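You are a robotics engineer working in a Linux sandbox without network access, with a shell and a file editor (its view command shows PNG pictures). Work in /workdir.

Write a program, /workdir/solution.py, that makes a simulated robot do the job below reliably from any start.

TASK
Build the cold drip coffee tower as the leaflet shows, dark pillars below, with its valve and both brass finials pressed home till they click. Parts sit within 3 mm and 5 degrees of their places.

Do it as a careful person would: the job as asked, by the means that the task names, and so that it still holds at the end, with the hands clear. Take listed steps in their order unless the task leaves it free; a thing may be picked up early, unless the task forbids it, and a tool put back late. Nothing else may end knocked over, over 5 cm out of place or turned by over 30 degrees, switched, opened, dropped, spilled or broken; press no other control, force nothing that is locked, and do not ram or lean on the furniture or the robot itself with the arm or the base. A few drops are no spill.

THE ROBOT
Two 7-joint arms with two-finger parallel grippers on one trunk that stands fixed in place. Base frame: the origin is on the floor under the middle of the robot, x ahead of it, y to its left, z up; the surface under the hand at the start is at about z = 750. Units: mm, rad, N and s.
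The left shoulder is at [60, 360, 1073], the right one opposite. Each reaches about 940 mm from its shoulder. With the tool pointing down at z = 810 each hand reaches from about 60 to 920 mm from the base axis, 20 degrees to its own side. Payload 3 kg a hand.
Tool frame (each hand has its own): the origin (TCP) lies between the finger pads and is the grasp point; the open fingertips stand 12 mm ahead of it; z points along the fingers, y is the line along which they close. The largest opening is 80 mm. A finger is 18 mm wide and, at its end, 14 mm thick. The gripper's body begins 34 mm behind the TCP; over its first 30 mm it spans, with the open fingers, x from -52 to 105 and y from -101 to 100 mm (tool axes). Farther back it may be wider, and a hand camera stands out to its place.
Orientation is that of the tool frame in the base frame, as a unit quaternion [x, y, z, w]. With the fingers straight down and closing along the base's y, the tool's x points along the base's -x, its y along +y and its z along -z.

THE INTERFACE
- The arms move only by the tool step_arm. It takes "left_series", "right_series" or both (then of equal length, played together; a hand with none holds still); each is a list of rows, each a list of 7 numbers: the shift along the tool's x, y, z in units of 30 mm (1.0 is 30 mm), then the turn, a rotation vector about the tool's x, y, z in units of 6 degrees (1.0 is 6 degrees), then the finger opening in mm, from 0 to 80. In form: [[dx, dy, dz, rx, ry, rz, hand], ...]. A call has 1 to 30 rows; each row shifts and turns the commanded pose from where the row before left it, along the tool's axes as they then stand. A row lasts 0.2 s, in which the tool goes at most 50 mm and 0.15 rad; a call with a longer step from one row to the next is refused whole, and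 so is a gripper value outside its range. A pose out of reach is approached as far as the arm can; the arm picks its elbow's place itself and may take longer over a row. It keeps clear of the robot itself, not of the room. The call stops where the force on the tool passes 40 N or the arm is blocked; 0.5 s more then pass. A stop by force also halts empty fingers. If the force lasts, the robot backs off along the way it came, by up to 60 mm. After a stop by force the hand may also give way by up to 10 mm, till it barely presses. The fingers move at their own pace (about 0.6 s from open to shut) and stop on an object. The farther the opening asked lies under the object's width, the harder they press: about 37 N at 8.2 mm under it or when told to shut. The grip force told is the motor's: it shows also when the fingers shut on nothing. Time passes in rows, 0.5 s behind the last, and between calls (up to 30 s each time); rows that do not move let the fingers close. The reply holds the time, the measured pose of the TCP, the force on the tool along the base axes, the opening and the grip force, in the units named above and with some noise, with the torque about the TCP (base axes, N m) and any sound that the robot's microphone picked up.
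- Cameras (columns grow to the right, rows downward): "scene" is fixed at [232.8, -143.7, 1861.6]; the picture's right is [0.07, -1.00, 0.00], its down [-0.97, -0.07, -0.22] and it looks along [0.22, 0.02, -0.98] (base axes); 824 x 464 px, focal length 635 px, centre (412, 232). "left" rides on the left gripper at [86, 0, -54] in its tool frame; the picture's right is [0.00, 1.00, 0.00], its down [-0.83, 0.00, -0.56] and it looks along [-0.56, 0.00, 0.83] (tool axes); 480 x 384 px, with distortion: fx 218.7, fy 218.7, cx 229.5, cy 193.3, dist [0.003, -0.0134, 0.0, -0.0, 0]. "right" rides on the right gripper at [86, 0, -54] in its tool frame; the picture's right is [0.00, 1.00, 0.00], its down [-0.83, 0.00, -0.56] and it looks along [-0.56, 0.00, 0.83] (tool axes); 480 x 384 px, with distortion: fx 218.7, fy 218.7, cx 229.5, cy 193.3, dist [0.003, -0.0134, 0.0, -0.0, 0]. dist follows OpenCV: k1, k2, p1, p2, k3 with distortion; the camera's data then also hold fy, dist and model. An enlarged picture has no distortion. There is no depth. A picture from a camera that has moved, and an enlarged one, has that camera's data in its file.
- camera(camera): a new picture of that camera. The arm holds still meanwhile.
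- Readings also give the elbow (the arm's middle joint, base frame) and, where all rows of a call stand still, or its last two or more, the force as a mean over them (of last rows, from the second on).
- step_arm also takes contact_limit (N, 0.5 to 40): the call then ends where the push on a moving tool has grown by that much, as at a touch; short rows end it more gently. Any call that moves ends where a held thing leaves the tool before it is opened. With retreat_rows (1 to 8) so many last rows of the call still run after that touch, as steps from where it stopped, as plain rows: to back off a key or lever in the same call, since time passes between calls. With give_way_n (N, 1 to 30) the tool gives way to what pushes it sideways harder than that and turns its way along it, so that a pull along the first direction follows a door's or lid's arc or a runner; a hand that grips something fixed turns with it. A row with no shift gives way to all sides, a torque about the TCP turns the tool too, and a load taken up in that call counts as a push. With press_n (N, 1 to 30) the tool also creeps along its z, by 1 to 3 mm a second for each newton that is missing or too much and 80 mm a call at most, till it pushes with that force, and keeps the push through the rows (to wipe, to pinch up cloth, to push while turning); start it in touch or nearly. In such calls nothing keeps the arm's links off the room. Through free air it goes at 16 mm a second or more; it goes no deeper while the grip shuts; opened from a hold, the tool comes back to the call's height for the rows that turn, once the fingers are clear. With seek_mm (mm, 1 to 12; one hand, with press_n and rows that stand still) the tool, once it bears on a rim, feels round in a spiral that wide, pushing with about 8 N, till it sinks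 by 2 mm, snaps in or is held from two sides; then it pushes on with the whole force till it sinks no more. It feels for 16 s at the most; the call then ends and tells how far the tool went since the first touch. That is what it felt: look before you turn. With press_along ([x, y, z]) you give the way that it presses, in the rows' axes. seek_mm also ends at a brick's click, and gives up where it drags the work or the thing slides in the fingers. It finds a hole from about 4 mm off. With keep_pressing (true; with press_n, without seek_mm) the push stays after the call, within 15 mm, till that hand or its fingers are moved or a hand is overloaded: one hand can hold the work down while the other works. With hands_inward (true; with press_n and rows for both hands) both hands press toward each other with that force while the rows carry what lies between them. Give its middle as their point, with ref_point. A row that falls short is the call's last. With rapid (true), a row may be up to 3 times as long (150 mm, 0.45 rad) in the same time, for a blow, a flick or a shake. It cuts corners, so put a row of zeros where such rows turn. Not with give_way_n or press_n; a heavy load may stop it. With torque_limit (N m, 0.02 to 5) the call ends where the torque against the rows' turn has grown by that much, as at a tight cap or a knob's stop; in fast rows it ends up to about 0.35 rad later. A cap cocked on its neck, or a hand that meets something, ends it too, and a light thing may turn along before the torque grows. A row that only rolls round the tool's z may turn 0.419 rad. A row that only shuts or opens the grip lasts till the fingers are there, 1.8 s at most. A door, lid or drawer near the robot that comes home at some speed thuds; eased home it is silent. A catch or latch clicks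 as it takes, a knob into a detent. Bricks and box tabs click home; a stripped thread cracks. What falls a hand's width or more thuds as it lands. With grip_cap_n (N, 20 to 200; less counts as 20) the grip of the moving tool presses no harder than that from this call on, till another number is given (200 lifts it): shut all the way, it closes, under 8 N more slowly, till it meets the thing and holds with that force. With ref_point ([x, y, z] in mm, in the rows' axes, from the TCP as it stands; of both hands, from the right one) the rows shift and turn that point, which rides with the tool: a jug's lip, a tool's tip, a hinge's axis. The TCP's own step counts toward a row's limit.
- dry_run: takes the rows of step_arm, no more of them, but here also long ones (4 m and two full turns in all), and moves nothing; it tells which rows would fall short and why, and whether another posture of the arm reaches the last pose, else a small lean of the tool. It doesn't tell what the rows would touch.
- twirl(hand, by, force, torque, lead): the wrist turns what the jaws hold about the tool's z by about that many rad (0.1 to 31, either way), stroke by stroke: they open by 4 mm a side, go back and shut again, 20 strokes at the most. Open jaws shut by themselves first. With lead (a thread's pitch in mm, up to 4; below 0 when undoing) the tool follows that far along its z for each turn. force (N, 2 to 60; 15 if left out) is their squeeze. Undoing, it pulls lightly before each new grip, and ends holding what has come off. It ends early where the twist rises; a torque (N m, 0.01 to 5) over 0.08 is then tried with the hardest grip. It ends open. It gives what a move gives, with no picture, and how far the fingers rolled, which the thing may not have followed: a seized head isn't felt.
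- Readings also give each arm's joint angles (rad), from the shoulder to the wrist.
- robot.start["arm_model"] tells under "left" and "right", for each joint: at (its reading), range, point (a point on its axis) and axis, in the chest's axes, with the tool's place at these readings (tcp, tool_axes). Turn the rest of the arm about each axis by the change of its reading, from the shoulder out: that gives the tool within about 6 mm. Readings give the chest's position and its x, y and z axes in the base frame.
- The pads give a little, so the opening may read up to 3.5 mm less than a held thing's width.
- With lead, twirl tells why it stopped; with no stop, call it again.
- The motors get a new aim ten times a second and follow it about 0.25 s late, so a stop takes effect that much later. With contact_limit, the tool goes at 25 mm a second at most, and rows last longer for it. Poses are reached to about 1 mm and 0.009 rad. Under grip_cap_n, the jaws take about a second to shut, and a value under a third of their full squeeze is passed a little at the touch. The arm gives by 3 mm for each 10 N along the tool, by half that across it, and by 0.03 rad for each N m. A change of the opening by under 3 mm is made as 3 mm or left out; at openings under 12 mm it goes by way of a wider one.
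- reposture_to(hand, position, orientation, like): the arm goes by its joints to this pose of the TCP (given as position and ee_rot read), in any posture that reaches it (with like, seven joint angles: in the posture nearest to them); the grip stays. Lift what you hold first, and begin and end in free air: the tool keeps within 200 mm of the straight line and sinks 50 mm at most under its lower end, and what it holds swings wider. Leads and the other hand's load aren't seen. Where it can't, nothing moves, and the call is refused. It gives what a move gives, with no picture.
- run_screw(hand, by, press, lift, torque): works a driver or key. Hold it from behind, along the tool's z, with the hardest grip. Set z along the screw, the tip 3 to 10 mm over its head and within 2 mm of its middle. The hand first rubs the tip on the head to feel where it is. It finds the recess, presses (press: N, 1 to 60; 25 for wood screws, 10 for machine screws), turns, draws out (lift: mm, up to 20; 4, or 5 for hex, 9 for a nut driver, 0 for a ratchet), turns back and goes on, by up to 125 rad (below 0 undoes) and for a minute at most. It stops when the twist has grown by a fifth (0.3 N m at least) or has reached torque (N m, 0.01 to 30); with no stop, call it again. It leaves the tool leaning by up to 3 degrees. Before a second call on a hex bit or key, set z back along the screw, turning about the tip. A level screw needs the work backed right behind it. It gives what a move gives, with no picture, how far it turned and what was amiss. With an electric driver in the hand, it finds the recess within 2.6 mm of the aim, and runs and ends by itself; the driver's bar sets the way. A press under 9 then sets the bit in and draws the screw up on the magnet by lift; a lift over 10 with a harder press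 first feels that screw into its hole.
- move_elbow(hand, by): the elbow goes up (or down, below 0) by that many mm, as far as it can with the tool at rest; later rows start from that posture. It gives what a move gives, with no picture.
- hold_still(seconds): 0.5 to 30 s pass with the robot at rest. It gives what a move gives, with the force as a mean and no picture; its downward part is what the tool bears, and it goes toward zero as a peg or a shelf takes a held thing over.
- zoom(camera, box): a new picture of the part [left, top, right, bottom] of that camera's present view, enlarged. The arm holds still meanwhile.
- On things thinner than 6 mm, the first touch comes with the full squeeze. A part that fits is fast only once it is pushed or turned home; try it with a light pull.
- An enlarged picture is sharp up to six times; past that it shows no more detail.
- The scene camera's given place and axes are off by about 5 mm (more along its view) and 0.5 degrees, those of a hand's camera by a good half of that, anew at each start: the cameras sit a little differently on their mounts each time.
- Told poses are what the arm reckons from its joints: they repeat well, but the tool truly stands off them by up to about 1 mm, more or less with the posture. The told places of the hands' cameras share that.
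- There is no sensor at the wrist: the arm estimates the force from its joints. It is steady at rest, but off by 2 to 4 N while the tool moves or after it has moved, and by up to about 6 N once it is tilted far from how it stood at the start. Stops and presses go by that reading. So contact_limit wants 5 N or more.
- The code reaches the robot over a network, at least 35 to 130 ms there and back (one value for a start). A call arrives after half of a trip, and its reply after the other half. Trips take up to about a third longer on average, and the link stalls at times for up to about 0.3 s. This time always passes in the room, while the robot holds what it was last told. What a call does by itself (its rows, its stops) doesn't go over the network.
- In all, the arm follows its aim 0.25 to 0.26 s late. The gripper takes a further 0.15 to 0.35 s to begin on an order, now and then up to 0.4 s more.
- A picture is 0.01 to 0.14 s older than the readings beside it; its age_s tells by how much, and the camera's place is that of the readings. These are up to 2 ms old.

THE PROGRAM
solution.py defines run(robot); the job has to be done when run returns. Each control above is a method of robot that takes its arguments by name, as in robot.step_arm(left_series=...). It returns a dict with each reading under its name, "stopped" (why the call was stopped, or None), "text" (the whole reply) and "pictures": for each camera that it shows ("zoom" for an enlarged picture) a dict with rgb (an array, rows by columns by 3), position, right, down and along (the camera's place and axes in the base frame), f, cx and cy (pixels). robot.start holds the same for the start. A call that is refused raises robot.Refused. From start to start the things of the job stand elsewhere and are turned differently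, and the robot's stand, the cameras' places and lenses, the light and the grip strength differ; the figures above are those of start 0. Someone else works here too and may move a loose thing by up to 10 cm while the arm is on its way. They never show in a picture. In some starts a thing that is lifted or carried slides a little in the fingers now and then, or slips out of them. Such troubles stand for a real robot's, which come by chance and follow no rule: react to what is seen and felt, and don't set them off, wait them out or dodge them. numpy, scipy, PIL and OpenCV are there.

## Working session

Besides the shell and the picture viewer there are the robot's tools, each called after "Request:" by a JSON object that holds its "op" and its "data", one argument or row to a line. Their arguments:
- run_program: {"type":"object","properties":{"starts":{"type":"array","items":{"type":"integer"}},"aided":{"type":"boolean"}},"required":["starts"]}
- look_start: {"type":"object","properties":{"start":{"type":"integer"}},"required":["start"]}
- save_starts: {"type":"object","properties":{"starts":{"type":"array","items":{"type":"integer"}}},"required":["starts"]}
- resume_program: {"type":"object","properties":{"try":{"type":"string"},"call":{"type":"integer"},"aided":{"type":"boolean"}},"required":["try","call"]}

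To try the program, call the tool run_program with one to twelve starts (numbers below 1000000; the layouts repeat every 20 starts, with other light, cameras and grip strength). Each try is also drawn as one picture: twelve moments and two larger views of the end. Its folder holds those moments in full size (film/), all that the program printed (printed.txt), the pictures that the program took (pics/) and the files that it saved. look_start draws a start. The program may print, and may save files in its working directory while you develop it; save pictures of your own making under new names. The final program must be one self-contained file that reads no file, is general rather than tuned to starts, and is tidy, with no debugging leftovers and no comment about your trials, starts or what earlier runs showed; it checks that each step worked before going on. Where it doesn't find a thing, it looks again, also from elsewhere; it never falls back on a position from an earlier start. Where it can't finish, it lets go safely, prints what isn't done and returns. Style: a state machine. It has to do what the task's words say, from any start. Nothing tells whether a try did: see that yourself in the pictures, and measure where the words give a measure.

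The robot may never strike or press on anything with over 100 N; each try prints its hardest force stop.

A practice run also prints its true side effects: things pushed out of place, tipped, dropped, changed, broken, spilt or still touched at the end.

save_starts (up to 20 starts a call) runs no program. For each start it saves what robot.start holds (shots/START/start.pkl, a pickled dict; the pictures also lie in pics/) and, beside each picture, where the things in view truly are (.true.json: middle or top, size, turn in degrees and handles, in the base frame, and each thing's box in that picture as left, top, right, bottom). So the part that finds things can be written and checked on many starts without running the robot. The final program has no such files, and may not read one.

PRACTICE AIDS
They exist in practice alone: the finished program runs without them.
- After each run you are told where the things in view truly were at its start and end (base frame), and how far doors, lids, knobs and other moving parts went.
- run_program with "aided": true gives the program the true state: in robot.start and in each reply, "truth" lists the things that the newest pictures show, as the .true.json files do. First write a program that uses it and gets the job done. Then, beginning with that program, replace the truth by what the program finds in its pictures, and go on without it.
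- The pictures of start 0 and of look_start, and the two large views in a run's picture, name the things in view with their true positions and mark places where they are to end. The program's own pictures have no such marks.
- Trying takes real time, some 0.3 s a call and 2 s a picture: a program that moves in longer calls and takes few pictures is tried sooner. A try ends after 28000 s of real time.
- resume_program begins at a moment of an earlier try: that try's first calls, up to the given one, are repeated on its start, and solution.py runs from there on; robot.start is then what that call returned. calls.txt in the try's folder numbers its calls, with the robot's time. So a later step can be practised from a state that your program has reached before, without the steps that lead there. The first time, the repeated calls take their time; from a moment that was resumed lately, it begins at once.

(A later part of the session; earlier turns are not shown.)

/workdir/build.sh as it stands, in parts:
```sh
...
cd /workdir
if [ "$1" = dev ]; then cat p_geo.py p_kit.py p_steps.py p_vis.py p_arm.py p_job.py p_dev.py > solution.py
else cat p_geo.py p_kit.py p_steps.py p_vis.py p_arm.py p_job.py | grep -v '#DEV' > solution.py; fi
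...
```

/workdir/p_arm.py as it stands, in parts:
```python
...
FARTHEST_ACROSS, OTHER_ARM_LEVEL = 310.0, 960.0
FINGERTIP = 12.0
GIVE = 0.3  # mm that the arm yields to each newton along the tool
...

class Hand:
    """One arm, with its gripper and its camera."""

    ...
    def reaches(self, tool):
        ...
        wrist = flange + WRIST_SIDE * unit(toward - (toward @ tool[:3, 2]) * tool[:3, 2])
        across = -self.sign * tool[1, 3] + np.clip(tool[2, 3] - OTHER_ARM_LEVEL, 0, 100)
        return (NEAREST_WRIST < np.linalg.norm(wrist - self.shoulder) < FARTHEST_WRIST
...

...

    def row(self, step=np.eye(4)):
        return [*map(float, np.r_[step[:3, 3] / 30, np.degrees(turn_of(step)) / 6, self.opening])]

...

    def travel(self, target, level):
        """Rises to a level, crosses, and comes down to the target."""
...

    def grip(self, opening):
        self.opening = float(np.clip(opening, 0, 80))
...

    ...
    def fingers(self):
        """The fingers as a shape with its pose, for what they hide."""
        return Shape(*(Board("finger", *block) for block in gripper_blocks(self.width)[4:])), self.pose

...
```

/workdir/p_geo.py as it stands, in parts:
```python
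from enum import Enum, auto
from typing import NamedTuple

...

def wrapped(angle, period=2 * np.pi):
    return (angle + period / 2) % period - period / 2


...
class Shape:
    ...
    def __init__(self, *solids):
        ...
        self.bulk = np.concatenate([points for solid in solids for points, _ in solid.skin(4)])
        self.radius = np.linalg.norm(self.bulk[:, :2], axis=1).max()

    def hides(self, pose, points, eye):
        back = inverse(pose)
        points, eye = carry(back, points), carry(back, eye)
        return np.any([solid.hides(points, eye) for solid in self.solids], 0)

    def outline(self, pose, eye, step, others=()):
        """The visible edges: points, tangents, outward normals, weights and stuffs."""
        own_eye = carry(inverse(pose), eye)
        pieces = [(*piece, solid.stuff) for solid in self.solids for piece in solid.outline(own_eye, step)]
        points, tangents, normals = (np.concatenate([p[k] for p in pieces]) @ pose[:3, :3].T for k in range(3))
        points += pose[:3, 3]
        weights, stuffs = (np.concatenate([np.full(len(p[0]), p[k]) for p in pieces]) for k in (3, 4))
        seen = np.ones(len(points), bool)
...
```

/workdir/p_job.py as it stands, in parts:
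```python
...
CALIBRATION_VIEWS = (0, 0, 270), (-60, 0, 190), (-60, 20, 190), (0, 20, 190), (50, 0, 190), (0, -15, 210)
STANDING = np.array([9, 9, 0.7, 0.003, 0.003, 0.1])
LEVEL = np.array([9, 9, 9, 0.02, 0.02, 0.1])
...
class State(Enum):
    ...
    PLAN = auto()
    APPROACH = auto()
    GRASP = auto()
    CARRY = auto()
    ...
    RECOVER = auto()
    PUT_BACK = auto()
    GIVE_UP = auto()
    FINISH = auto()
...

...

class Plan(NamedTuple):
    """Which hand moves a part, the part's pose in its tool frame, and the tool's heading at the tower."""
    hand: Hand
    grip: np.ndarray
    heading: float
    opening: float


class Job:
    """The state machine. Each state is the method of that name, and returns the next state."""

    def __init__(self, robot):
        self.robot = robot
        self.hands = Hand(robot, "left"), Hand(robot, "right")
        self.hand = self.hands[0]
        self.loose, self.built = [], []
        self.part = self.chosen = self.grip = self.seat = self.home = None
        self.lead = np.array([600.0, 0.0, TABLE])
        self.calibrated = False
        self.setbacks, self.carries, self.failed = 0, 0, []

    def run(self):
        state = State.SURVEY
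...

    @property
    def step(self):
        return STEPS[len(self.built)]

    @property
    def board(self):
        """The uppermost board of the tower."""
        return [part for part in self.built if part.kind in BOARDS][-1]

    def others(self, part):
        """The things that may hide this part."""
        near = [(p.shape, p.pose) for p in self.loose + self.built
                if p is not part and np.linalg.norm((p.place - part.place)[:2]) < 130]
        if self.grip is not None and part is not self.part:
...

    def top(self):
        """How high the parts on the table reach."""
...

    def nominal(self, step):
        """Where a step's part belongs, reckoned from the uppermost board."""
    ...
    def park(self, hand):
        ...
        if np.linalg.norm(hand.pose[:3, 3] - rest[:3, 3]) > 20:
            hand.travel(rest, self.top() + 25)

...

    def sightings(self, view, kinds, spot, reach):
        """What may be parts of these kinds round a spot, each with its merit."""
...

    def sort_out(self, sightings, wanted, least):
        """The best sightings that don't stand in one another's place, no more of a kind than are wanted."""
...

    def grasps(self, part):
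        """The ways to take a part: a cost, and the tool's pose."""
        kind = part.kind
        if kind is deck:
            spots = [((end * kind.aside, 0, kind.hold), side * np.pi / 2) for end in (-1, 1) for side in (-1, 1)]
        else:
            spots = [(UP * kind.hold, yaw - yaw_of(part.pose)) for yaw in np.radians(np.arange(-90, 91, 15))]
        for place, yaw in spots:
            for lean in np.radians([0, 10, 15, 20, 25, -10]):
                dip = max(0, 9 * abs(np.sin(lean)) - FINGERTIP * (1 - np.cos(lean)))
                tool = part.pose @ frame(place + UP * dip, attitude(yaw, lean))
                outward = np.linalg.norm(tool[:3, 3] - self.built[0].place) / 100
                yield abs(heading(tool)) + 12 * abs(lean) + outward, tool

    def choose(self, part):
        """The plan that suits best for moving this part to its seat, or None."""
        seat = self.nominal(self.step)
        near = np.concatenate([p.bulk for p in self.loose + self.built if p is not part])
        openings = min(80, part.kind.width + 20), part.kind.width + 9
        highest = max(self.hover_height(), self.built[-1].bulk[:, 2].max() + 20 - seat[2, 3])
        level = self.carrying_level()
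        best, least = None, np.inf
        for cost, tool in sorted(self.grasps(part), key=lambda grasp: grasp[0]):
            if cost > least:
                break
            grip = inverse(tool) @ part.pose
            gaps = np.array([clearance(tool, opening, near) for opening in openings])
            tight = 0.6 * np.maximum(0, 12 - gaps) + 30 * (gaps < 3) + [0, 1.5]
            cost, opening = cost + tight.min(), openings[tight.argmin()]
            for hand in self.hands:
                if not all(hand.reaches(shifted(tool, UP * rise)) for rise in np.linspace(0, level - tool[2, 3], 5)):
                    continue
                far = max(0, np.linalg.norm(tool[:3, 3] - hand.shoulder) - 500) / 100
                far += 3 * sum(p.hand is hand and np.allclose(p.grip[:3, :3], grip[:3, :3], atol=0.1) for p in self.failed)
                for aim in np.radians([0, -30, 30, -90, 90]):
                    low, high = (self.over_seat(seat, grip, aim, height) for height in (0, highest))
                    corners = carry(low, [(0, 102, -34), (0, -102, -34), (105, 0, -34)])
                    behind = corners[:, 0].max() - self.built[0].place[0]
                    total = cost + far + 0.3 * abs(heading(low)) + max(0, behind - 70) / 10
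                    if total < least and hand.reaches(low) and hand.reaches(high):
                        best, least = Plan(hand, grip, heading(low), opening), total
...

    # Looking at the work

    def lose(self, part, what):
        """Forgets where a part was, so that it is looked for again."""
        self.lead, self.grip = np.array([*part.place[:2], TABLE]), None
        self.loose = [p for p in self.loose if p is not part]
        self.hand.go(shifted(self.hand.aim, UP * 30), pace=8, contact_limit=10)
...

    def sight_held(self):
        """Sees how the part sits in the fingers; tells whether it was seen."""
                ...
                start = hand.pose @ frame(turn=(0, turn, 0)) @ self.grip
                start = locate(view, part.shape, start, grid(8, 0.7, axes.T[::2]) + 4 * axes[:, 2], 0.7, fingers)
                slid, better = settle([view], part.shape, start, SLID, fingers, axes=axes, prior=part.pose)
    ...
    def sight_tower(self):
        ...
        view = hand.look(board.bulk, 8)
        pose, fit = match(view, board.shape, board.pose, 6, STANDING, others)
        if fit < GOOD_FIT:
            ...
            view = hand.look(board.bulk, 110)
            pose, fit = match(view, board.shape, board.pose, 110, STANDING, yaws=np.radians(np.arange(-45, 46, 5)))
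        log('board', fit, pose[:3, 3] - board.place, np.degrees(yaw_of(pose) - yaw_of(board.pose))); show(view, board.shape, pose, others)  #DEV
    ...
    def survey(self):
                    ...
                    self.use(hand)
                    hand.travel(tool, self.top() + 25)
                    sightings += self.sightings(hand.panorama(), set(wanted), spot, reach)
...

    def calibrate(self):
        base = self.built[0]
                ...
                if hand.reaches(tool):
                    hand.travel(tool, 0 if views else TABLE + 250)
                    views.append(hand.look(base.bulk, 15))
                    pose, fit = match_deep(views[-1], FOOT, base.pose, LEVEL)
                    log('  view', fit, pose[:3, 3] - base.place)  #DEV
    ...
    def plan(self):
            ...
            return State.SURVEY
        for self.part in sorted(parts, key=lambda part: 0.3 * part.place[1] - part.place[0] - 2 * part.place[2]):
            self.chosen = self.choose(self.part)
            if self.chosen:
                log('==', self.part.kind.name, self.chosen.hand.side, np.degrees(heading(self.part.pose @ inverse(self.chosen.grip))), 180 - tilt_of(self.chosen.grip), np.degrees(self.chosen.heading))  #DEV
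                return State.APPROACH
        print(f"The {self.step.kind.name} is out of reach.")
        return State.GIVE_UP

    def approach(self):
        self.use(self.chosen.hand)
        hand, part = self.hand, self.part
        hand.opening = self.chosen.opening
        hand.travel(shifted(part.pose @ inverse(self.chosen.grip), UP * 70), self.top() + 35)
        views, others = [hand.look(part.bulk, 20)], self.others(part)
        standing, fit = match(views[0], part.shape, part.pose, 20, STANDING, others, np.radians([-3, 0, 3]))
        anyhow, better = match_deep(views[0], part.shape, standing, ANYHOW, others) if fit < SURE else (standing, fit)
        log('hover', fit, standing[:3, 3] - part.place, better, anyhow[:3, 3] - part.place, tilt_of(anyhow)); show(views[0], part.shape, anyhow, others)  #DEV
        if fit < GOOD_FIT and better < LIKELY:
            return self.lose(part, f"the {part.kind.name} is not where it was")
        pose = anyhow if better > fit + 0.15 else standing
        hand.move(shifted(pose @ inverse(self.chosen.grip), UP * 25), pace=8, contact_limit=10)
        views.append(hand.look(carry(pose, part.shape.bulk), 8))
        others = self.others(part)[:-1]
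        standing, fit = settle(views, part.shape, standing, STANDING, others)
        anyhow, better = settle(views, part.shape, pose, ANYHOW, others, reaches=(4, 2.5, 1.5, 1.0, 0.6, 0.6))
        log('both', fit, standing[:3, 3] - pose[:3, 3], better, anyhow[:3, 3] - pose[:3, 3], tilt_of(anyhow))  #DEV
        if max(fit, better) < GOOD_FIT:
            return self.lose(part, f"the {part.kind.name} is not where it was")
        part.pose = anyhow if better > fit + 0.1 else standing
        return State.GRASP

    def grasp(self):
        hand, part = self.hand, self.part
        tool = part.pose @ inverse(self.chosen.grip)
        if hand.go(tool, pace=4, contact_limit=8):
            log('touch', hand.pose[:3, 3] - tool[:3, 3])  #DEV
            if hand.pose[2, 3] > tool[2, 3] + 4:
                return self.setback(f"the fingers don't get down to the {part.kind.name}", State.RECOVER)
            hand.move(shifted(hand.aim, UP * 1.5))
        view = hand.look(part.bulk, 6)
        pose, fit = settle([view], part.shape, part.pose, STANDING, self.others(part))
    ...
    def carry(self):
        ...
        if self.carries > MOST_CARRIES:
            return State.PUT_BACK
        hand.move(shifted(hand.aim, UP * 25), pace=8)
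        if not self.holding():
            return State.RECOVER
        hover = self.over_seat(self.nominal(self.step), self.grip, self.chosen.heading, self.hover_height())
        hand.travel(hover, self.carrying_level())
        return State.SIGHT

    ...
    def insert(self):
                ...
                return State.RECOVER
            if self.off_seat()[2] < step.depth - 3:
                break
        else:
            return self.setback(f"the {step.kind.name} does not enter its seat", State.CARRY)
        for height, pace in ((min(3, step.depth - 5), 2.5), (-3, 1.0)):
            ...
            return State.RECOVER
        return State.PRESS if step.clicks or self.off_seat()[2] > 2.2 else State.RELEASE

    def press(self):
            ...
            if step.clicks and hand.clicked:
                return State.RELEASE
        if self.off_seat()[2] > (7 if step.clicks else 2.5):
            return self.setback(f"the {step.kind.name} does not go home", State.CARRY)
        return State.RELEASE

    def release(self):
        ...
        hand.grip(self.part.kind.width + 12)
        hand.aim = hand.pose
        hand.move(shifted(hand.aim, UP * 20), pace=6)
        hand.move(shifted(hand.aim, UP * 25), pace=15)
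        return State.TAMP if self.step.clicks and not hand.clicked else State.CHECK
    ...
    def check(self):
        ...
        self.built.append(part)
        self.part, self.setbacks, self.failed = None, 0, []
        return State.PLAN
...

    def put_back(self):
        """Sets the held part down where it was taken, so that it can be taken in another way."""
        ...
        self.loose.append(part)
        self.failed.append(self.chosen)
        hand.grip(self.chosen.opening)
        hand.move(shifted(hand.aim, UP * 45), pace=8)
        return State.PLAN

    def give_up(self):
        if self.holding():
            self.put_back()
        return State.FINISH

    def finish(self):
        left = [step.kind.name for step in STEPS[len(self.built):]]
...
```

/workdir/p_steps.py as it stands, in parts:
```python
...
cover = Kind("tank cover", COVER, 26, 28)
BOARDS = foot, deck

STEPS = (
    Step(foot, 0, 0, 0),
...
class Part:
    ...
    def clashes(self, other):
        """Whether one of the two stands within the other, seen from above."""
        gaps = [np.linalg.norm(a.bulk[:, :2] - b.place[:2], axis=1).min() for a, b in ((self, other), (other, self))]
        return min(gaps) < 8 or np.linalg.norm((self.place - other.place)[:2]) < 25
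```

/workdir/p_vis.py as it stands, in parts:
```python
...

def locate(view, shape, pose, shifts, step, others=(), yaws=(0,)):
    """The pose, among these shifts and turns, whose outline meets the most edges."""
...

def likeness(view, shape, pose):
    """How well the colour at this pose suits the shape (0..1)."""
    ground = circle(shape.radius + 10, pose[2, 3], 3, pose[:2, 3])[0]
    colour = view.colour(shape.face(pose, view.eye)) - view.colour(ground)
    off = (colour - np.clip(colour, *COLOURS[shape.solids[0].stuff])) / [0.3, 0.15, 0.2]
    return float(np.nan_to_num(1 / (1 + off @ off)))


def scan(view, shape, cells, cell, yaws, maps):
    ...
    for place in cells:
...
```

```bash
cd /workdir; rm hook.py; mkdir -p bak; cp p_*.py bak/; python - <<'E'
from ed import *
sub('p_geo.py',
'''        self.radius = np.linalg.norm(self.bulk[:, :2], axis=1).max()
''','''        self.radius = np.linalg.norm(self.bulk[:, :2], axis=1).max()
        self.middle = UP * self.bulk[:, 2].mean()

    def on_side(self):
        """The pose in which the shape lies on its side, with its middle over the origin and its top toward x."""
        poses = [frame(turn=(0, tilt, 0)) @ frame(-self.middle) for tilt in np.radians(np.arange(80, 101))]
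        pose = max(poses, key=lambda pose: carry(pose, self.bulk)[:, 2].min())
        return shifted(pose, -UP * carry(pose, self.bulk)[:, 2].min())

    def turned(self, pose, turns):
        """The pose turned about the shape's middle by each of these rotation vectors."""
        middle = carry(pose, self.middle)
        return [frame(middle, turn) @ frame(-middle) @ pose for turn in turns]
''',
'''def wrapped(''','''def yaws(*degrees):
    """Turns about the vertical, as rotation vectors."""
    return np.radians(degrees)[:, None] * UP


def wrapped(''')

cut('p_vis.py','def locate(','def calibrate(','''def locate(view, shape, poses, shifts, step, others=()):
    """The pose, among these poses moved by these shifts, whose outline meets the most edges."""
    maps = edge_maps(view, 0.6 * step / view.grain(poses[0][:3, 3]))
    scores = np.array([sweep(view, maps, shape, pose, shifts, others) for pose in poses])
    which, shift = np.unravel_index(scores.argmax(), scores.shape)
    return shifted(poses[which], shifts[shift])


def match(view, shape, poses, reach, slack, others=()):
    """Finds a shape that is within reach of one of the poses, at that height; returns its pose and its fit."""
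    step = max(0.7, reach / 25, view.grain(poses[0][:3, 3]))
    return settle([view], shape, locate(view, shape, poses, grid(reach, step), step, others), slack, others)


def match_deep(view, shape, poses, slack, others=()):
    """As match, for a shape that may also be nearer to the camera or farther from it."""
    nearer = unit(view.eye - poses[0][:3, 3])
    return max((match(view, shape, [shifted(pose, nearer * depth) for pose in poses], 16, slack, others)
                for depth in range(-16, 17, 4)), key=lambda found: found[1])


''')
cut('p_vis.py','def likeness(',None,'''def likeness(view, shape, pose):
    """How well the colour at this pose suits the shape (0..1)."""
    bulk, middle = carry(pose, shape.bulk), carry(pose, shape.middle)
    ground = circle(np.linalg.norm((bulk - middle)[:, :2], axis=1).max() + 10, bulk[:, 2].min(), 3, middle)[0]
    colour = view.colour(shape.face(pose, view.eye)) - view.colour(ground)
    off = (colour - np.clip(colour, *COLOURS[shape.solids[0].stuff])) / [0.3, 0.15, 0.2]
    return float(np.nan_to_num(1 / (1 + off @ off)))


def scan(view, shape, stances, cells, cell, maps):
    """The likeliest poses of a shape that rests in one of the stances in one of the square cells, with their merits."""
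    shifts, peaks = grid(cell / 2, cell / 32), []
    for place in cells:
        poses = [shifted(stance, place) for stance in stances]
        scores = np.array([sweep(view, maps, shape, pose, shifts, most=100) for pose in poses])
        for _ in range(2):
            which, shift = np.unravel_index(scores.argmax(), scores.shape)
            peaks.append((scores[which, shift], shifted(poses[which], shifts[shift])))
            scores[:, np.linalg.norm(shifts - shifts[shift], axis=1) < 25] = 0
    tried = []
    for _, pose in sorted(peaks, key=lambda peak: -peak[0]):
        if len(tried) < 10 and all(np.linalg.norm(pose[:3, 3] - place) > 12 for place in tried):
            tried.append(pose[:3, 3])
            found, fit = settle([view], shape, pose, [9, 9, 4, 0, 0, 0.1], reaches=(4, 2.5, 1.5, 1.0, 1.0))
            sight = carry(found, shape.middle) - view.eye
            yield fit * likeness(view, shape, found), shifted(found, sight * (pose - found)[2, 3] / sight[2])
''')
sub('p_geo.py','''        self.radius = np.linalg.norm(self.bulk[:, :2], axis=1).max()
''','')

sub('p_steps.py',
'''BOARDS = foot, deck
''','''BOARDS = foot, deck
TALL = carafe, dark, cylinder, sieve, pale, finial, tank, valve
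''',
'''    @property
    def bulk(self):''','''    @property
    def middle(self):
        return carry(self.pose, self.shape.middle)

    @property
    def lies(self):
        return tilt_of(self.pose) > 45

    @property
    def bulk(self):''',
'''b.place[:2], axis=1).min() for a, b in ((self, other), (other, self))]
        return min(gaps) < 8 or np.linalg.norm((self.place - other.place)[:2]) < 25
''','''b.middle[:2], axis=1).min() for a, b in ((self, other), (other, self))]
        return min(gaps) < 6 or np.linalg.norm((self.middle - other.middle)[:2]) < 20

    def hides(self, other, eye):
        return self.shape.hides(self.pose, other.middle[None], eye)[0]
''')

cut('p_arm.py','FINGERTIP = 12.0','class Hand:','''FINGERTIP, PALM = 12.0, -34.0
GIVE = 0.55  # mm that the commanded pose runs ahead for each newton of a press

# The gripper's body, box, camera and wrist, as blocks in the tool frame, and their outermost corners.
BODY = np.array([((-21, -102, -150), (21, 102, PALM)), ((-52, -18, -85), (-20, 18, -38)),
                 ((20, -14, -100), (105, 14, -35)), ((-46, -46, -250), (46, 46, -100))])
BODY_CORNERS = np.array([(0, -102, PALM), (0, 102, PALM), (-52, 0, -38), (105, 0, -35), (-46, 0, -150)])
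FINGER_CORNERS = np.array([(-9, 0, FINGERTIP), (9, 0, FINGERTIP)])


class Halted(Exception):
    """A move through free air was stopped."""


def attitude(yaw, lean=0.0):
    """The tool's axes with the fingers down, turned about the vertical and with the wrist leaning that way."""
    return Rotation.from_euler("ZY", [yaw, np.pi + lean]).as_matrix()


def heading(tool):
    return np.arctan2(-tool[0, 1], tool[1, 1])


def finger_blocks(opening):
    blocks = []
    for side in (-1, 1):
        for half, inner, outer, back, front in ((9, 0, 14, -5, FINGERTIP), (10, 9, 21, -12, -5), (11, 9, 27, PALM, -12)):
            low, high = sorted(side * (opening / 2 + np.array([inner, outer])))
            blocks.append(((-half, low, back), (half, high, front)))
    return np.array(blocks, float)


def lowest(tool, corners):
    return carry(tool, corners)[:, 2].min()


def raised(tool, level, load=0.0):
    """The pose, raised till the gripper and a load that hangs so far under the grasp point are over the level."""
    bottom = min(lowest(tool, BODY_CORNERS), lowest(tool, FINGER_CORNERS), tool[2, 3] - load)
    return shifted(tool, UP * max(0, level - bottom))


def clearance(tool, blocks, points):
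    """How near blocks of the gripper come to the points on their way straight down to this pose."""
    points = points[np.linalg.norm(points[:, :2] - tool[:2, 3], axis=1) < 240]
    swept = np.concatenate([points - UP * rise for rise in range(0, 240, 20)])
    local = carry(inverse(tool), swept[swept[:, 2] > tool[2, 3] - 80])
    gaps = [np.maximum(np.maximum(low - local, local - high), 0) for low, high in blocks]
    return np.sqrt(min(np.sum(gap * gap, 1).min(initial=1e4) for gap in gaps))


''')
sub('p_arm.py',
'across = -self.sign * tool[1, 3] + np','across = max(-self.sign * tool[1, 3], -self.sign * flange[1]) + np',
'gripper_blocks(self.width)[4:]','finger_blocks(self.width)',
'''    def row(self''','''    def serves(self, tool, above):
        """Whether the arm reaches all the way between a pose and one above it."""
        return all(self.reaches(pose) for pose in np.linspace(tool, above, 5))

    def row(self''')
cut('p_arm.py','    def travel(','    def grip(','''    def travel(self, target, level, load=0.0):
        """Rises over a level, crosses, and comes down to the target."""
        corners = [raised(pose, level, load) for pose in (self.aim, target)]
        way = inverse(self.aim) @ target
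        direct = np.linalg.norm((target - self.aim)[:2, 3]) < 10 and np.linalg.norm(turn_of(way)) < 0.2
        self.move(*([] if direct else corners), target, pace=35)

    def descend(self, target, level, load=0.0):
        """As travel, but comes down slowly and stops at a touch."""
        self.travel(raised(target, level, load), level, load)
        self.move(target, pace=10, contact_limit=12)

    def settle_aim(self):
        """Takes the measured place as the commanded one; right whenever the tool is free of load."""
        self.aim = frame(self.pose[:3, 3], self.aim[:3, :3])

''')
E
python - <<'E'
from ed import *
sub('p_job.py',
'''    APPROACH = auto()
''','''    INSPECT = auto()
    APPROACH = auto()
''',
'    PUT_BACK = auto()\n','    SET_DOWN = auto()\n',
'''STANDING = np''','''SPARE_PLACES = (-150, 0, 0), (-175, 50, 0), (-175, -50, 0)  # on the bare table, from the foot
HEADINGS = np.radians([0, -30, 30, -60, 60, -90, 90, -120, 120])
TILTS = np.vstack([np.zeros(3), circle(0.09, 0, 1)[0]])

# How far a pose may be from the expected one: three shifts (mm) and three turns (rad).
STANDING = np''',
'''        self.setbacks, self.carries, self.failed = 0, 0, []

    def run''','''        self.setbacks, self.carries, self.failed, self.missed = 0, 0, [], []

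    def run''',
'np.linalg.norm((p.place - part.place)[:2]) < 130]','np.linalg.norm((p.middle - part.middle)[:2]) < 130]',
'hand.travel(rest, self.top() + 25)','hand.travel(rest, self.level())',
'hand.travel(tool, self.top() + 25)','hand.travel(tool, self.level())',
'hand.travel(tool, 0 if views else TABLE + 250)','hand.travel(tool, 0 if views else TABLE + 240)',
'match_deep(views[-1], FOOT, base.pose, LEVEL)','match_deep(views[-1], FOOT, FOOT.turned(base.pose, yaws(-2, 0, 2)), LEVEL)',
'''start = locate(view, part.shape, start, grid(8''','''start = locate(view, part.shape, [start], grid(8''',
'''match(view, board.shape, board.pose, 6, STANDING, others)''','''match(view, board.shape, [board.pose], 6, STANDING, others)''',
'''match(view, board.shape, board.pose, 110, STANDING, yaws=np.radians(np.arange(-45, 46, 5)))''','''match(view, board.shape, board.shape.turned(board.pose, yaws(*range(-45, 46, 5))), 110, STANDING)''',
'''        self.lead, self.grip = np.array([*part.place[:2], TABLE]), None
''','''        self.lead, self.grip = np.array([*part.middle[:2], TABLE]), None
        self.missed.append(part)
''',
'''    def sight_held(self):''','''    def sight_loose(self, part):
        """Sees how a loose part rests; returns the view, or None if the part isn't there."""
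        shape, others = part.shape, self.others(part)
        view = self.hand.look(part.bulk, 20)
        turns = yaws(-6, -3, 0, 3, 6, 174, 177, 180, 183, 186) if part.lies else yaws(-3, 0, 3)
        pose, fit = match(view, shape, shape.turned(part.pose, turns), 20, STANDING, others)
        first = fit  #DEV
        if fit < 0.75:
            anyhow, better = match_deep(view, shape, shape.turned(pose, TILTS), ANYHOW, others)
            if better > max(fit + 0.1, LIKELY):
                pose, fit = anyhow, better
        log('hover' if part is self.part else ' near ' + part.kind.name, fit, carry(pose, shape.middle) - part.middle, first, tilt_of(pose)); show(view, shape, pose, others)  #DEV
        if fit < GOOD_FIT:
            return None
        part.pose = pose
        return view

    def sight_held(self):''',
'''            return State.PUT_BACK
        hand.move(shifted(hand.aim, UP * 25), pace=8)
        if not self.holding():
            return State.RECOVER
        hover = self.over_seat(self.nominal(self.step), self.grip, self.chosen.heading, self.hover_height())
        hand.travel(hover, self.carrying_level())
''','''            self.failed.append(self.chosen)
            return State.SET_DOWN
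        hand.move(shifted(hand.aim, UP * 25), pace=8)
        if not self.holding():
            return State.RECOVER
        if self.chosen.rest is not None:
            self.home = self.chosen.rest
            return State.SET_DOWN
        hover = self.over_seat(self.nominal(self.step), self.grip, heading(self.chosen.end), self.hover_height())
        hand.travel(hover, self.level(), self.part.kind.hold)
''',
'''            if self.off_seat()[2] < step.depth - 3:
                break
''','''            if self.off_seat()[2] < step.depth - 3:
                self.seat = shifted(self.seat, aside)
                break
''',
'''self.off_seat()[2] > 2.2 else''','''self.off_seat()[2] > 2.5 else''',
'''                return State.RELEASE
        if self.off_seat()[2] > (7 if step.clicks else 2.5):
            return self.setback(f"the {step.kind.name} does not go home", State.CARRY)
        return State.RELEASE
''','''                break
        if self.off_seat()[2] > (7 if step.clicks else 4) and not hand.clicked:
            return self.setback(f"the {step.kind.name} does not go home", State.CARRY)
        hand.go(shifted(hand.aim, -self.off_seat() * [1, 1, 0]), pace=1)
        log(' centred', self.off_seat(), hand.force)  #DEV
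        return State.RELEASE
''',
'''        hand.aim = hand.pose
        hand.move(shifted(hand.aim, UP * 20), pace=6)
''','''        hand.go(shifted(hand.aim, UP * 20), pace=6)
        hand.settle_aim()
''',
'''self.part, self.setbacks, self.failed = None, 0, []''','''self.part, self.setbacks, self.failed, self.missed = None, 0, [], []''',
'''            self.put_back()
''','''            self.set_down()
''')
cut('p_job.py','class Plan(NamedTuple):','class Job:','''class Plan(NamedTuple):
    """How a part is moved: its pose in the tool frame, and the tool's pose at the end of the move.

    rest is the part's pose there if that is on the table, and None if it is in its seat."""
    cost: float
    hand: Hand
    opening: float
    grip: np.ndarray
    end: np.ndarray
    rest: np.ndarray = None


def crowding(gap):
    """The cost of passing so near to something."""
    return 0.6 * max(0, 12 - gap) + 30 * (gap < 3)


def cheapest(plans):
    return min(filter(None, plans), key=lambda plan: plan.cost, default=None)


''')
cut('p_job.py','    def top(self):','    def nominal(','''    def level(self):
        """The height over which things pass clear of the parts on the table."""
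        return max([TABLE + 120] + [part.bulk[:, 2].max() for part in self.loose + self.built]) + 20

''')
cut('p_job.py','    def sightings(','    def sort_out(','''    def stances(self, kind):
        """Sets of the poses in which a part may rest over the origin; one that was missed may have fallen over."""
        yield [frame(UP * kind.rest, turn) for turn in (yaws(*range(0, 180, 5)) if kind in BOARDS else yaws(0))]
        if kind in TALL and any(part.kind is kind for part in self.missed):
            lying = kind.shape.on_side()
            yield [frame(UP * kind.rest, turn) @ lying for turn in yaws(*range(0, 360, 6))]

    def sightings(self, view, kinds, spot, reach):
        """What may be parts of these kinds round a spot, each with its merit."""
        grain = view.grain(spot)
        maps = {cell: edge_maps(view, cell / 50 / grain) for cell in (80, 160)}
        for kind in kinds:
            cell = 160 if kind in BOARDS else 80
            cells = [place for place in grid(reach, cell) + spot if 210 < place[0] < 850]
            for stances in self.stances(kind):
                for merit, pose in scan(view, kind.shape, stances, cells, cell, maps[cell]):
                    part = Part(kind, pose)
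                    doubts = sum(np.allclose(part.pose, missed.pose, atol=10) for missed in self.missed[1:])
                    if not any(known.hides(part, view.eye) for known in self.loose + self.built):
                        yield merit - 0.1 * doubts, part

''')
cut('p_job.py','    def grasps(self, part):','    # Looking at the work','''    def grasps(self, part):
        """The ways to take a part that stands: a cost, and the tool's pose."""
        kind = part.kind
        if kind is deck:
            spots = [((end * kind.aside, 0, kind.hold), side * np.pi / 2) for end in (-1, 1) for side in (-1, 1)]
        else:
            spots = [(UP * kind.hold, yaw - yaw_of(part.pose)) for yaw in np.radians(np.arange(-90, 91, 15))]
        for place, yaw in spots:
            for lean in np.radians([0, 10, 15, 20, 25, -10]):
                dip = max(0, 9 * abs(np.sin(lean)) - FINGERTIP * (1 - np.cos(lean)))
                tool = part.pose @ frame(place + UP * dip, attitude(yaw, lean))
                outward = np.linalg.norm(tool[:3, 3] - self.built[0].place) / 100
                yield abs(heading(tool)) + 12 * abs(lean) + outward, tool

    def side_grasp(self, part, yaw, lean):
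        """The tool's pose that takes a lying part across, clear of the ground and with room under the palm."""
        axis, bulk = part.pose[:3, 2], part.bulk
        tool = frame(part.place + axis * part.kind.hold, attitude(np.arctan2(axis[1], axis[0]) + yaw, lean))
        tool = tool @ frame(UP * min(0, carry(inverse(tool), bulk)[:, 2].min() - PALM - 3))
        return shifted(tool, UP * max(0, bulk[:, 2].min() + 2 - lowest(tool, FINGER_CORNERS)))

    def hazard(self, tool, near, leeway):
        """The cost of the gripper's body being near to parts, to the table, or to what stands behind the kit."""
        behind = carry(tool, BODY_CORNERS)[:, 0].max() - self.built[0].place[0] - leeway
        return crowding(min(clearance(tool, BODY, near), lowest(tool, BODY_CORNERS) - TABLE - 2)) + max(0, behind) / 10

    def choose(self, part, grasps, ends):
        """The best plan for moving a part by one of the grasps to one of the tool poses that ends gives, or None."""
        near = np.concatenate([p.bulk[::2] for p in self.loose + self.built if p is not self.part])
        level, best = self.level(), None
        for cost, tool in sorted(grasps, key=lambda grasp: grasp[0]):
            if best and cost > best.cost:
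                break
            grip = inverse(tool) @ part.pose
            hands = [hand for hand in self.hands if hand.serves(tool, raised(tool, level, part.kind.hold))]
            if not hands:
                continue
            tight, opening = min((extra + crowding(clearance(tool, finger_blocks(opening), near)), opening)
                                 for extra, opening in ((0, min(80, part.kind.width + 20)), (1.5, part.kind.width + 9)))
            cost += tight + self.hazard(tool, near, 20)
            for hand, end in product(hands, ends(grip)):
                total = cost + max(0, np.linalg.norm(tool[:3, 3] - hand.shoulder) - 500) / 100 + 0.3 * abs(heading(end))
                total += 3 * sum(p.hand is hand and np.allclose(p.grip[:3, :3], grip[:3, :3], atol=0.1) for p in self.failed)
                above = raised(shifted(end, UP * self.hover_height()), level, part.kind.hold)
                if (not best or total < best.cost) and hand.serves(end, above):
                    best = cheapest([best, Plan(total + self.hazard(end, near, 70), hand, opening, grip, end)])
        return best

    def plan_to(self, part, seat):
        """The best plan for bringing a part upright to a seat; one that lies is taken with the wrist leaning."""
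        leaning = ((0, self.side_grasp(part, 0, lean)) for lean in np.radians([32, 38, 44, 50, 56]))
        return self.choose(part, leaning if part.lies else self.grasps(part),
                           lambda grip: [self.over_seat(seat, grip, aim, 0) for aim in HEADINGS])

    def spare_places(self):
        places = self.built[0].place + SPARE_PLACES
        return [place for place in places
                if all(np.linalg.norm((p.middle - place)[:2]) > 90 for p in self.loose if p is not self.part)]

    def plan_righting(self, part):
        """The best plan for a lying part. Those that click go to their seat; the others are first stood up."""
        if self.step.clicks:
            return self.plan_to(part, self.nominal(self.step))
        plan = cheapest(self.plan_to(part, frame(place)) for place in self.spare_places())
        return plan and plan._replace(rest=plan.end @ plan.grip)

    def plan_turning(self, part):
        """The best plan for laying a lying part down elsewhere and turned, with the cost of righting it there."""
        grasps = [(3 * abs(lean), self.side_grasp(part, yaw, lean))
                  for yaw in (0, np.pi) for lean in np.radians([0, 15, 30, -10])]
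        plans = []
        for place, pose in product(self.spare_places(), part.shape.turned(part.pose, yaws(*range(30, 360, 30)))):
            rest = shifted(pose, place - [*part.middle[:2], part.bulk[:, 2].min()])
            then = self.plan_righting(Part(part.kind, rest))
            first = then and self.choose(part, grasps, lambda grip: [rest @ inverse(grip)])
            plans.append(first and first._replace(cost=first.cost + then.cost + 2, rest=rest))
        return cheapest(plans)

    def plan_for(self, part):
        if not part.lies:
            return self.plan_to(part, self.nominal(self.step))
        plan = self.plan_righting(part)
        return plan if plan and plan.cost < 5 else cheapest([plan, self.plan_turning(part)])

''')
cut('p_job.py','        for self.part in sorted(parts','    def grasp(self):','''        for self.part in sorted(parts, key=lambda part: 0.3 * part.place[1] - part.place[0] - 2 * part.place[2]):
            self.chosen = self.plan_for(self.part)
            if self.chosen:
                return State.INSPECT
        print(f"The {self.step.kind.name} is out of reach.")
        return State.GIVE_UP

    def inspect(self):
        """Looks down on the part and on what stands close to the gripper's way, and plans again."""
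        self.use(self.chosen.hand)
        hand, part = self.hand, self.part
        tool, hand.opening = part.pose @ inverse(self.chosen.grip), self.chosen.opening
        hand.travel(raised(shifted(tool, UP * 70), self.level()), self.level())
        for other in self.loose:
            if other is not part and clearance(tool, [*BODY, *finger_blocks(hand.opening)], other.bulk) < 20:
                self.sight_loose(other)
        if not self.sight_loose(part):
            return self.miss()
        self.chosen = self.plan_for(part)
        self.chosen and log('==', self.part.kind.name, self.chosen.hand.side, np.degrees(heading(self.part.pose @ inverse(self.chosen.grip))), 180 - tilt_of(self.chosen.grip), np.degrees(heading(self.chosen.end)), *([] if self.chosen.cost < 9 and not part.lies else ['cost', self.chosen.cost, self.chosen.end[:3, 3]]))  #DEV
        return State.APPROACH if self.chosen else State.PLAN

    def approach(self):
        self.use(self.chosen.hand)
        hand, part, ungrip = self.hand, self.part, inverse(self.chosen.grip)
        hand.opening = self.chosen.opening
        hand.descend(shifted(part.pose @ ungrip, UP * 70), self.level())
        far = self.sight_loose(part)
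        if not far:
            return self.miss()
        hand.move(shifted(part.pose @ ungrip, UP * 25), pace=8, contact_limit=10)
        views, others = [far, hand.look(part.bulk, 8)], self.others(part)[:-1]
        hand.settle_aim()
        resting, fit = settle(views, part.shape, part.pose, STANDING, others)
        anyhow, better = settle(views, part.shape, part.pose, ANYHOW, others, reaches=(4, 2.5, 1.5, 1.0, 0.6, 0.6))
        log('both', fit, resting[:3, 3] - part.place, better, anyhow[:3, 3] - part.place, tilt_of(anyhow))  #DEV
        if max(fit, better) < GOOD_FIT:
            return self.miss()
        part.pose = anyhow if better > fit + 0.05 else resting
        return State.GRASP

''')
sub('p_job.py','''    def sight_loose(self, part):''','''    def miss(self):
        self.failed.append(self.chosen)
        return self.lose(self.part, f"the {self.part.kind.name} is not where it was")

    def sight_loose(self, part):''')
cut('p_job.py','    def put_back(self):','    def give_up(self):','''    def set_down(self):
        """Sets the held part down on the table, so that it can be taken in another way."""
        hand, part = self.hand, self.part
        tool = self.home @ inverse(self.grip)
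        hand.descend(shifted(tool, UP * 20), self.level(), part.kind.hold)
        hand.go(shifted(tool, -UP * 4), pace=1.5, contact_limit=6)
        if not self.holding():
            return State.RECOVER
        log('set down', (hand.pose - tool)[:3, 3], hand.force)  #DEV
        part.pose, self.grip = self.home, None
        self.loose.append(part)
        hand.grip(self.chosen.opening)
        hand.move(shifted(hand.aim, UP * 45), pace=8)
        self.setbacks += 1
        return State.PLAN if self.setbacks <= MOST_SETBACKS else State.GIVE_UP

''')
sub('p_geo.py','from typing','from itertools import product\nfrom typing')
E
./build.sh dev; sed -i 's/if r is not State.APPROACH/if r is not State.INSPECT/; s/g=clearance(tool,c.opening,near)/g=clearance(tool,[*BODY,*finger_blocks(c.opening)],near)/' t10.py; sed -i 's/if lean>1 or g<6 or cross>100: out+=\(.*\)+., .$/if lean>1 or g<6 or cross>100 or c.cost>9 or abs(heading(c.end))>.7: out+=\1+(f" c{c.cost:.0f}" if c.cost>9 else "")+(f" e{np.degrees(heading(c.end)):.0f}" if abs(heading(c.end))>.7 else "")+", "/' t10.py; time python t10.py
```

```text
 0 n=16 
 1 n=16 catc:l x289, filt:r l15, fini:l l15, fini:l l20 c11, cove:r l10, 
 2 n=16 deck:l e-88, deck:l e-88, fini:l c10, 
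 3 n=16 catc:l x232, filt:r l15, fini:l l20 c10, fini:l l25 c11 e-120, valv:r x189, cove:r l15, 
 4 n=16 catc:r l10, filt:r l15, fini:l l20 c10, fini:l l25 c12 e-120, valv:r x169, cove:r l10, 
 5 n=16 
 6 n=16 
 7 n=16 
 8 n=16 catc:l x236, filt:r l15, spre:r x202, fini:l l20 c9, fini:l l20 c13, valv:l l10, cove:r l15, 
 9 n=16 
10 n=16 
11 n=16 spre:r x302, fini:l l15, fini:l l10, valv:l l15, cove:r l15, 
12 n=16 pill:r x142, fini:l l10, valv:l l10, 
13 n=16 fini:l l10, fini:l l10, 
14 n=16 
15 n=16 filt:l x226, spre:r x259, fini:l l25 c12 e-120, fini:l l15, valv:l l20, cove:r l15, 
16 n=16 fini:l l10, fini:l l10, valv:l l10, 
17 n=16 filt:l x239, spre:r x252, fini:l l20 c9, fini:l l15 c10, valv:l l15, cove:r l20 c10, 
18 n=16 
19 n=16 catc:r l10, filt:r l15, fini:l l15, fini:l l20 c10, cove:r l10, 
real	0m7.242s
user	0m12.064s
sys	0m0.318s
```

```bash
cd /workdir; ls; wc -l p_*.py; cat build.sh
```

```text
bak
build.sh
dv.py
ed.py
lp.py
m0.pkl
m0b.pkl
m10.pkl
mont.py
old_job.py
p_arm.py
p_dev.py
p_geo.py
p_job.py
p_kit.py
p_steps.py
p_vis.py
pics
resume.txt
runs
shots
sm.py
solution.py
start0
t1.py
t10.py
t2.py
t3.py
t4.py
t5.py
t6.py
t7.py
t8.py
t9.py
tab.py
v
xlib.py
  198 p_arm.py
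   56 p_dev.py
  258 p_geo.py
  657 p_job.py
   51 p_kit.py
   90 p_steps.py
  241 p_vis.py
 1551 total
#!/bin/sh
# ./build.sh [dev]
cd /workdir
if [ "$1" = dev ]; then cat p_geo.py p_kit.py p_steps.py p_vis.py p_arm.py p_job.py p_dev.py > solution.py
else cat p_geo.py p_kit.py p_steps.py p_vis.py p_arm.py p_job.py | grep -v '#DEV' > solution.py; fi
python -c "import solution"
```

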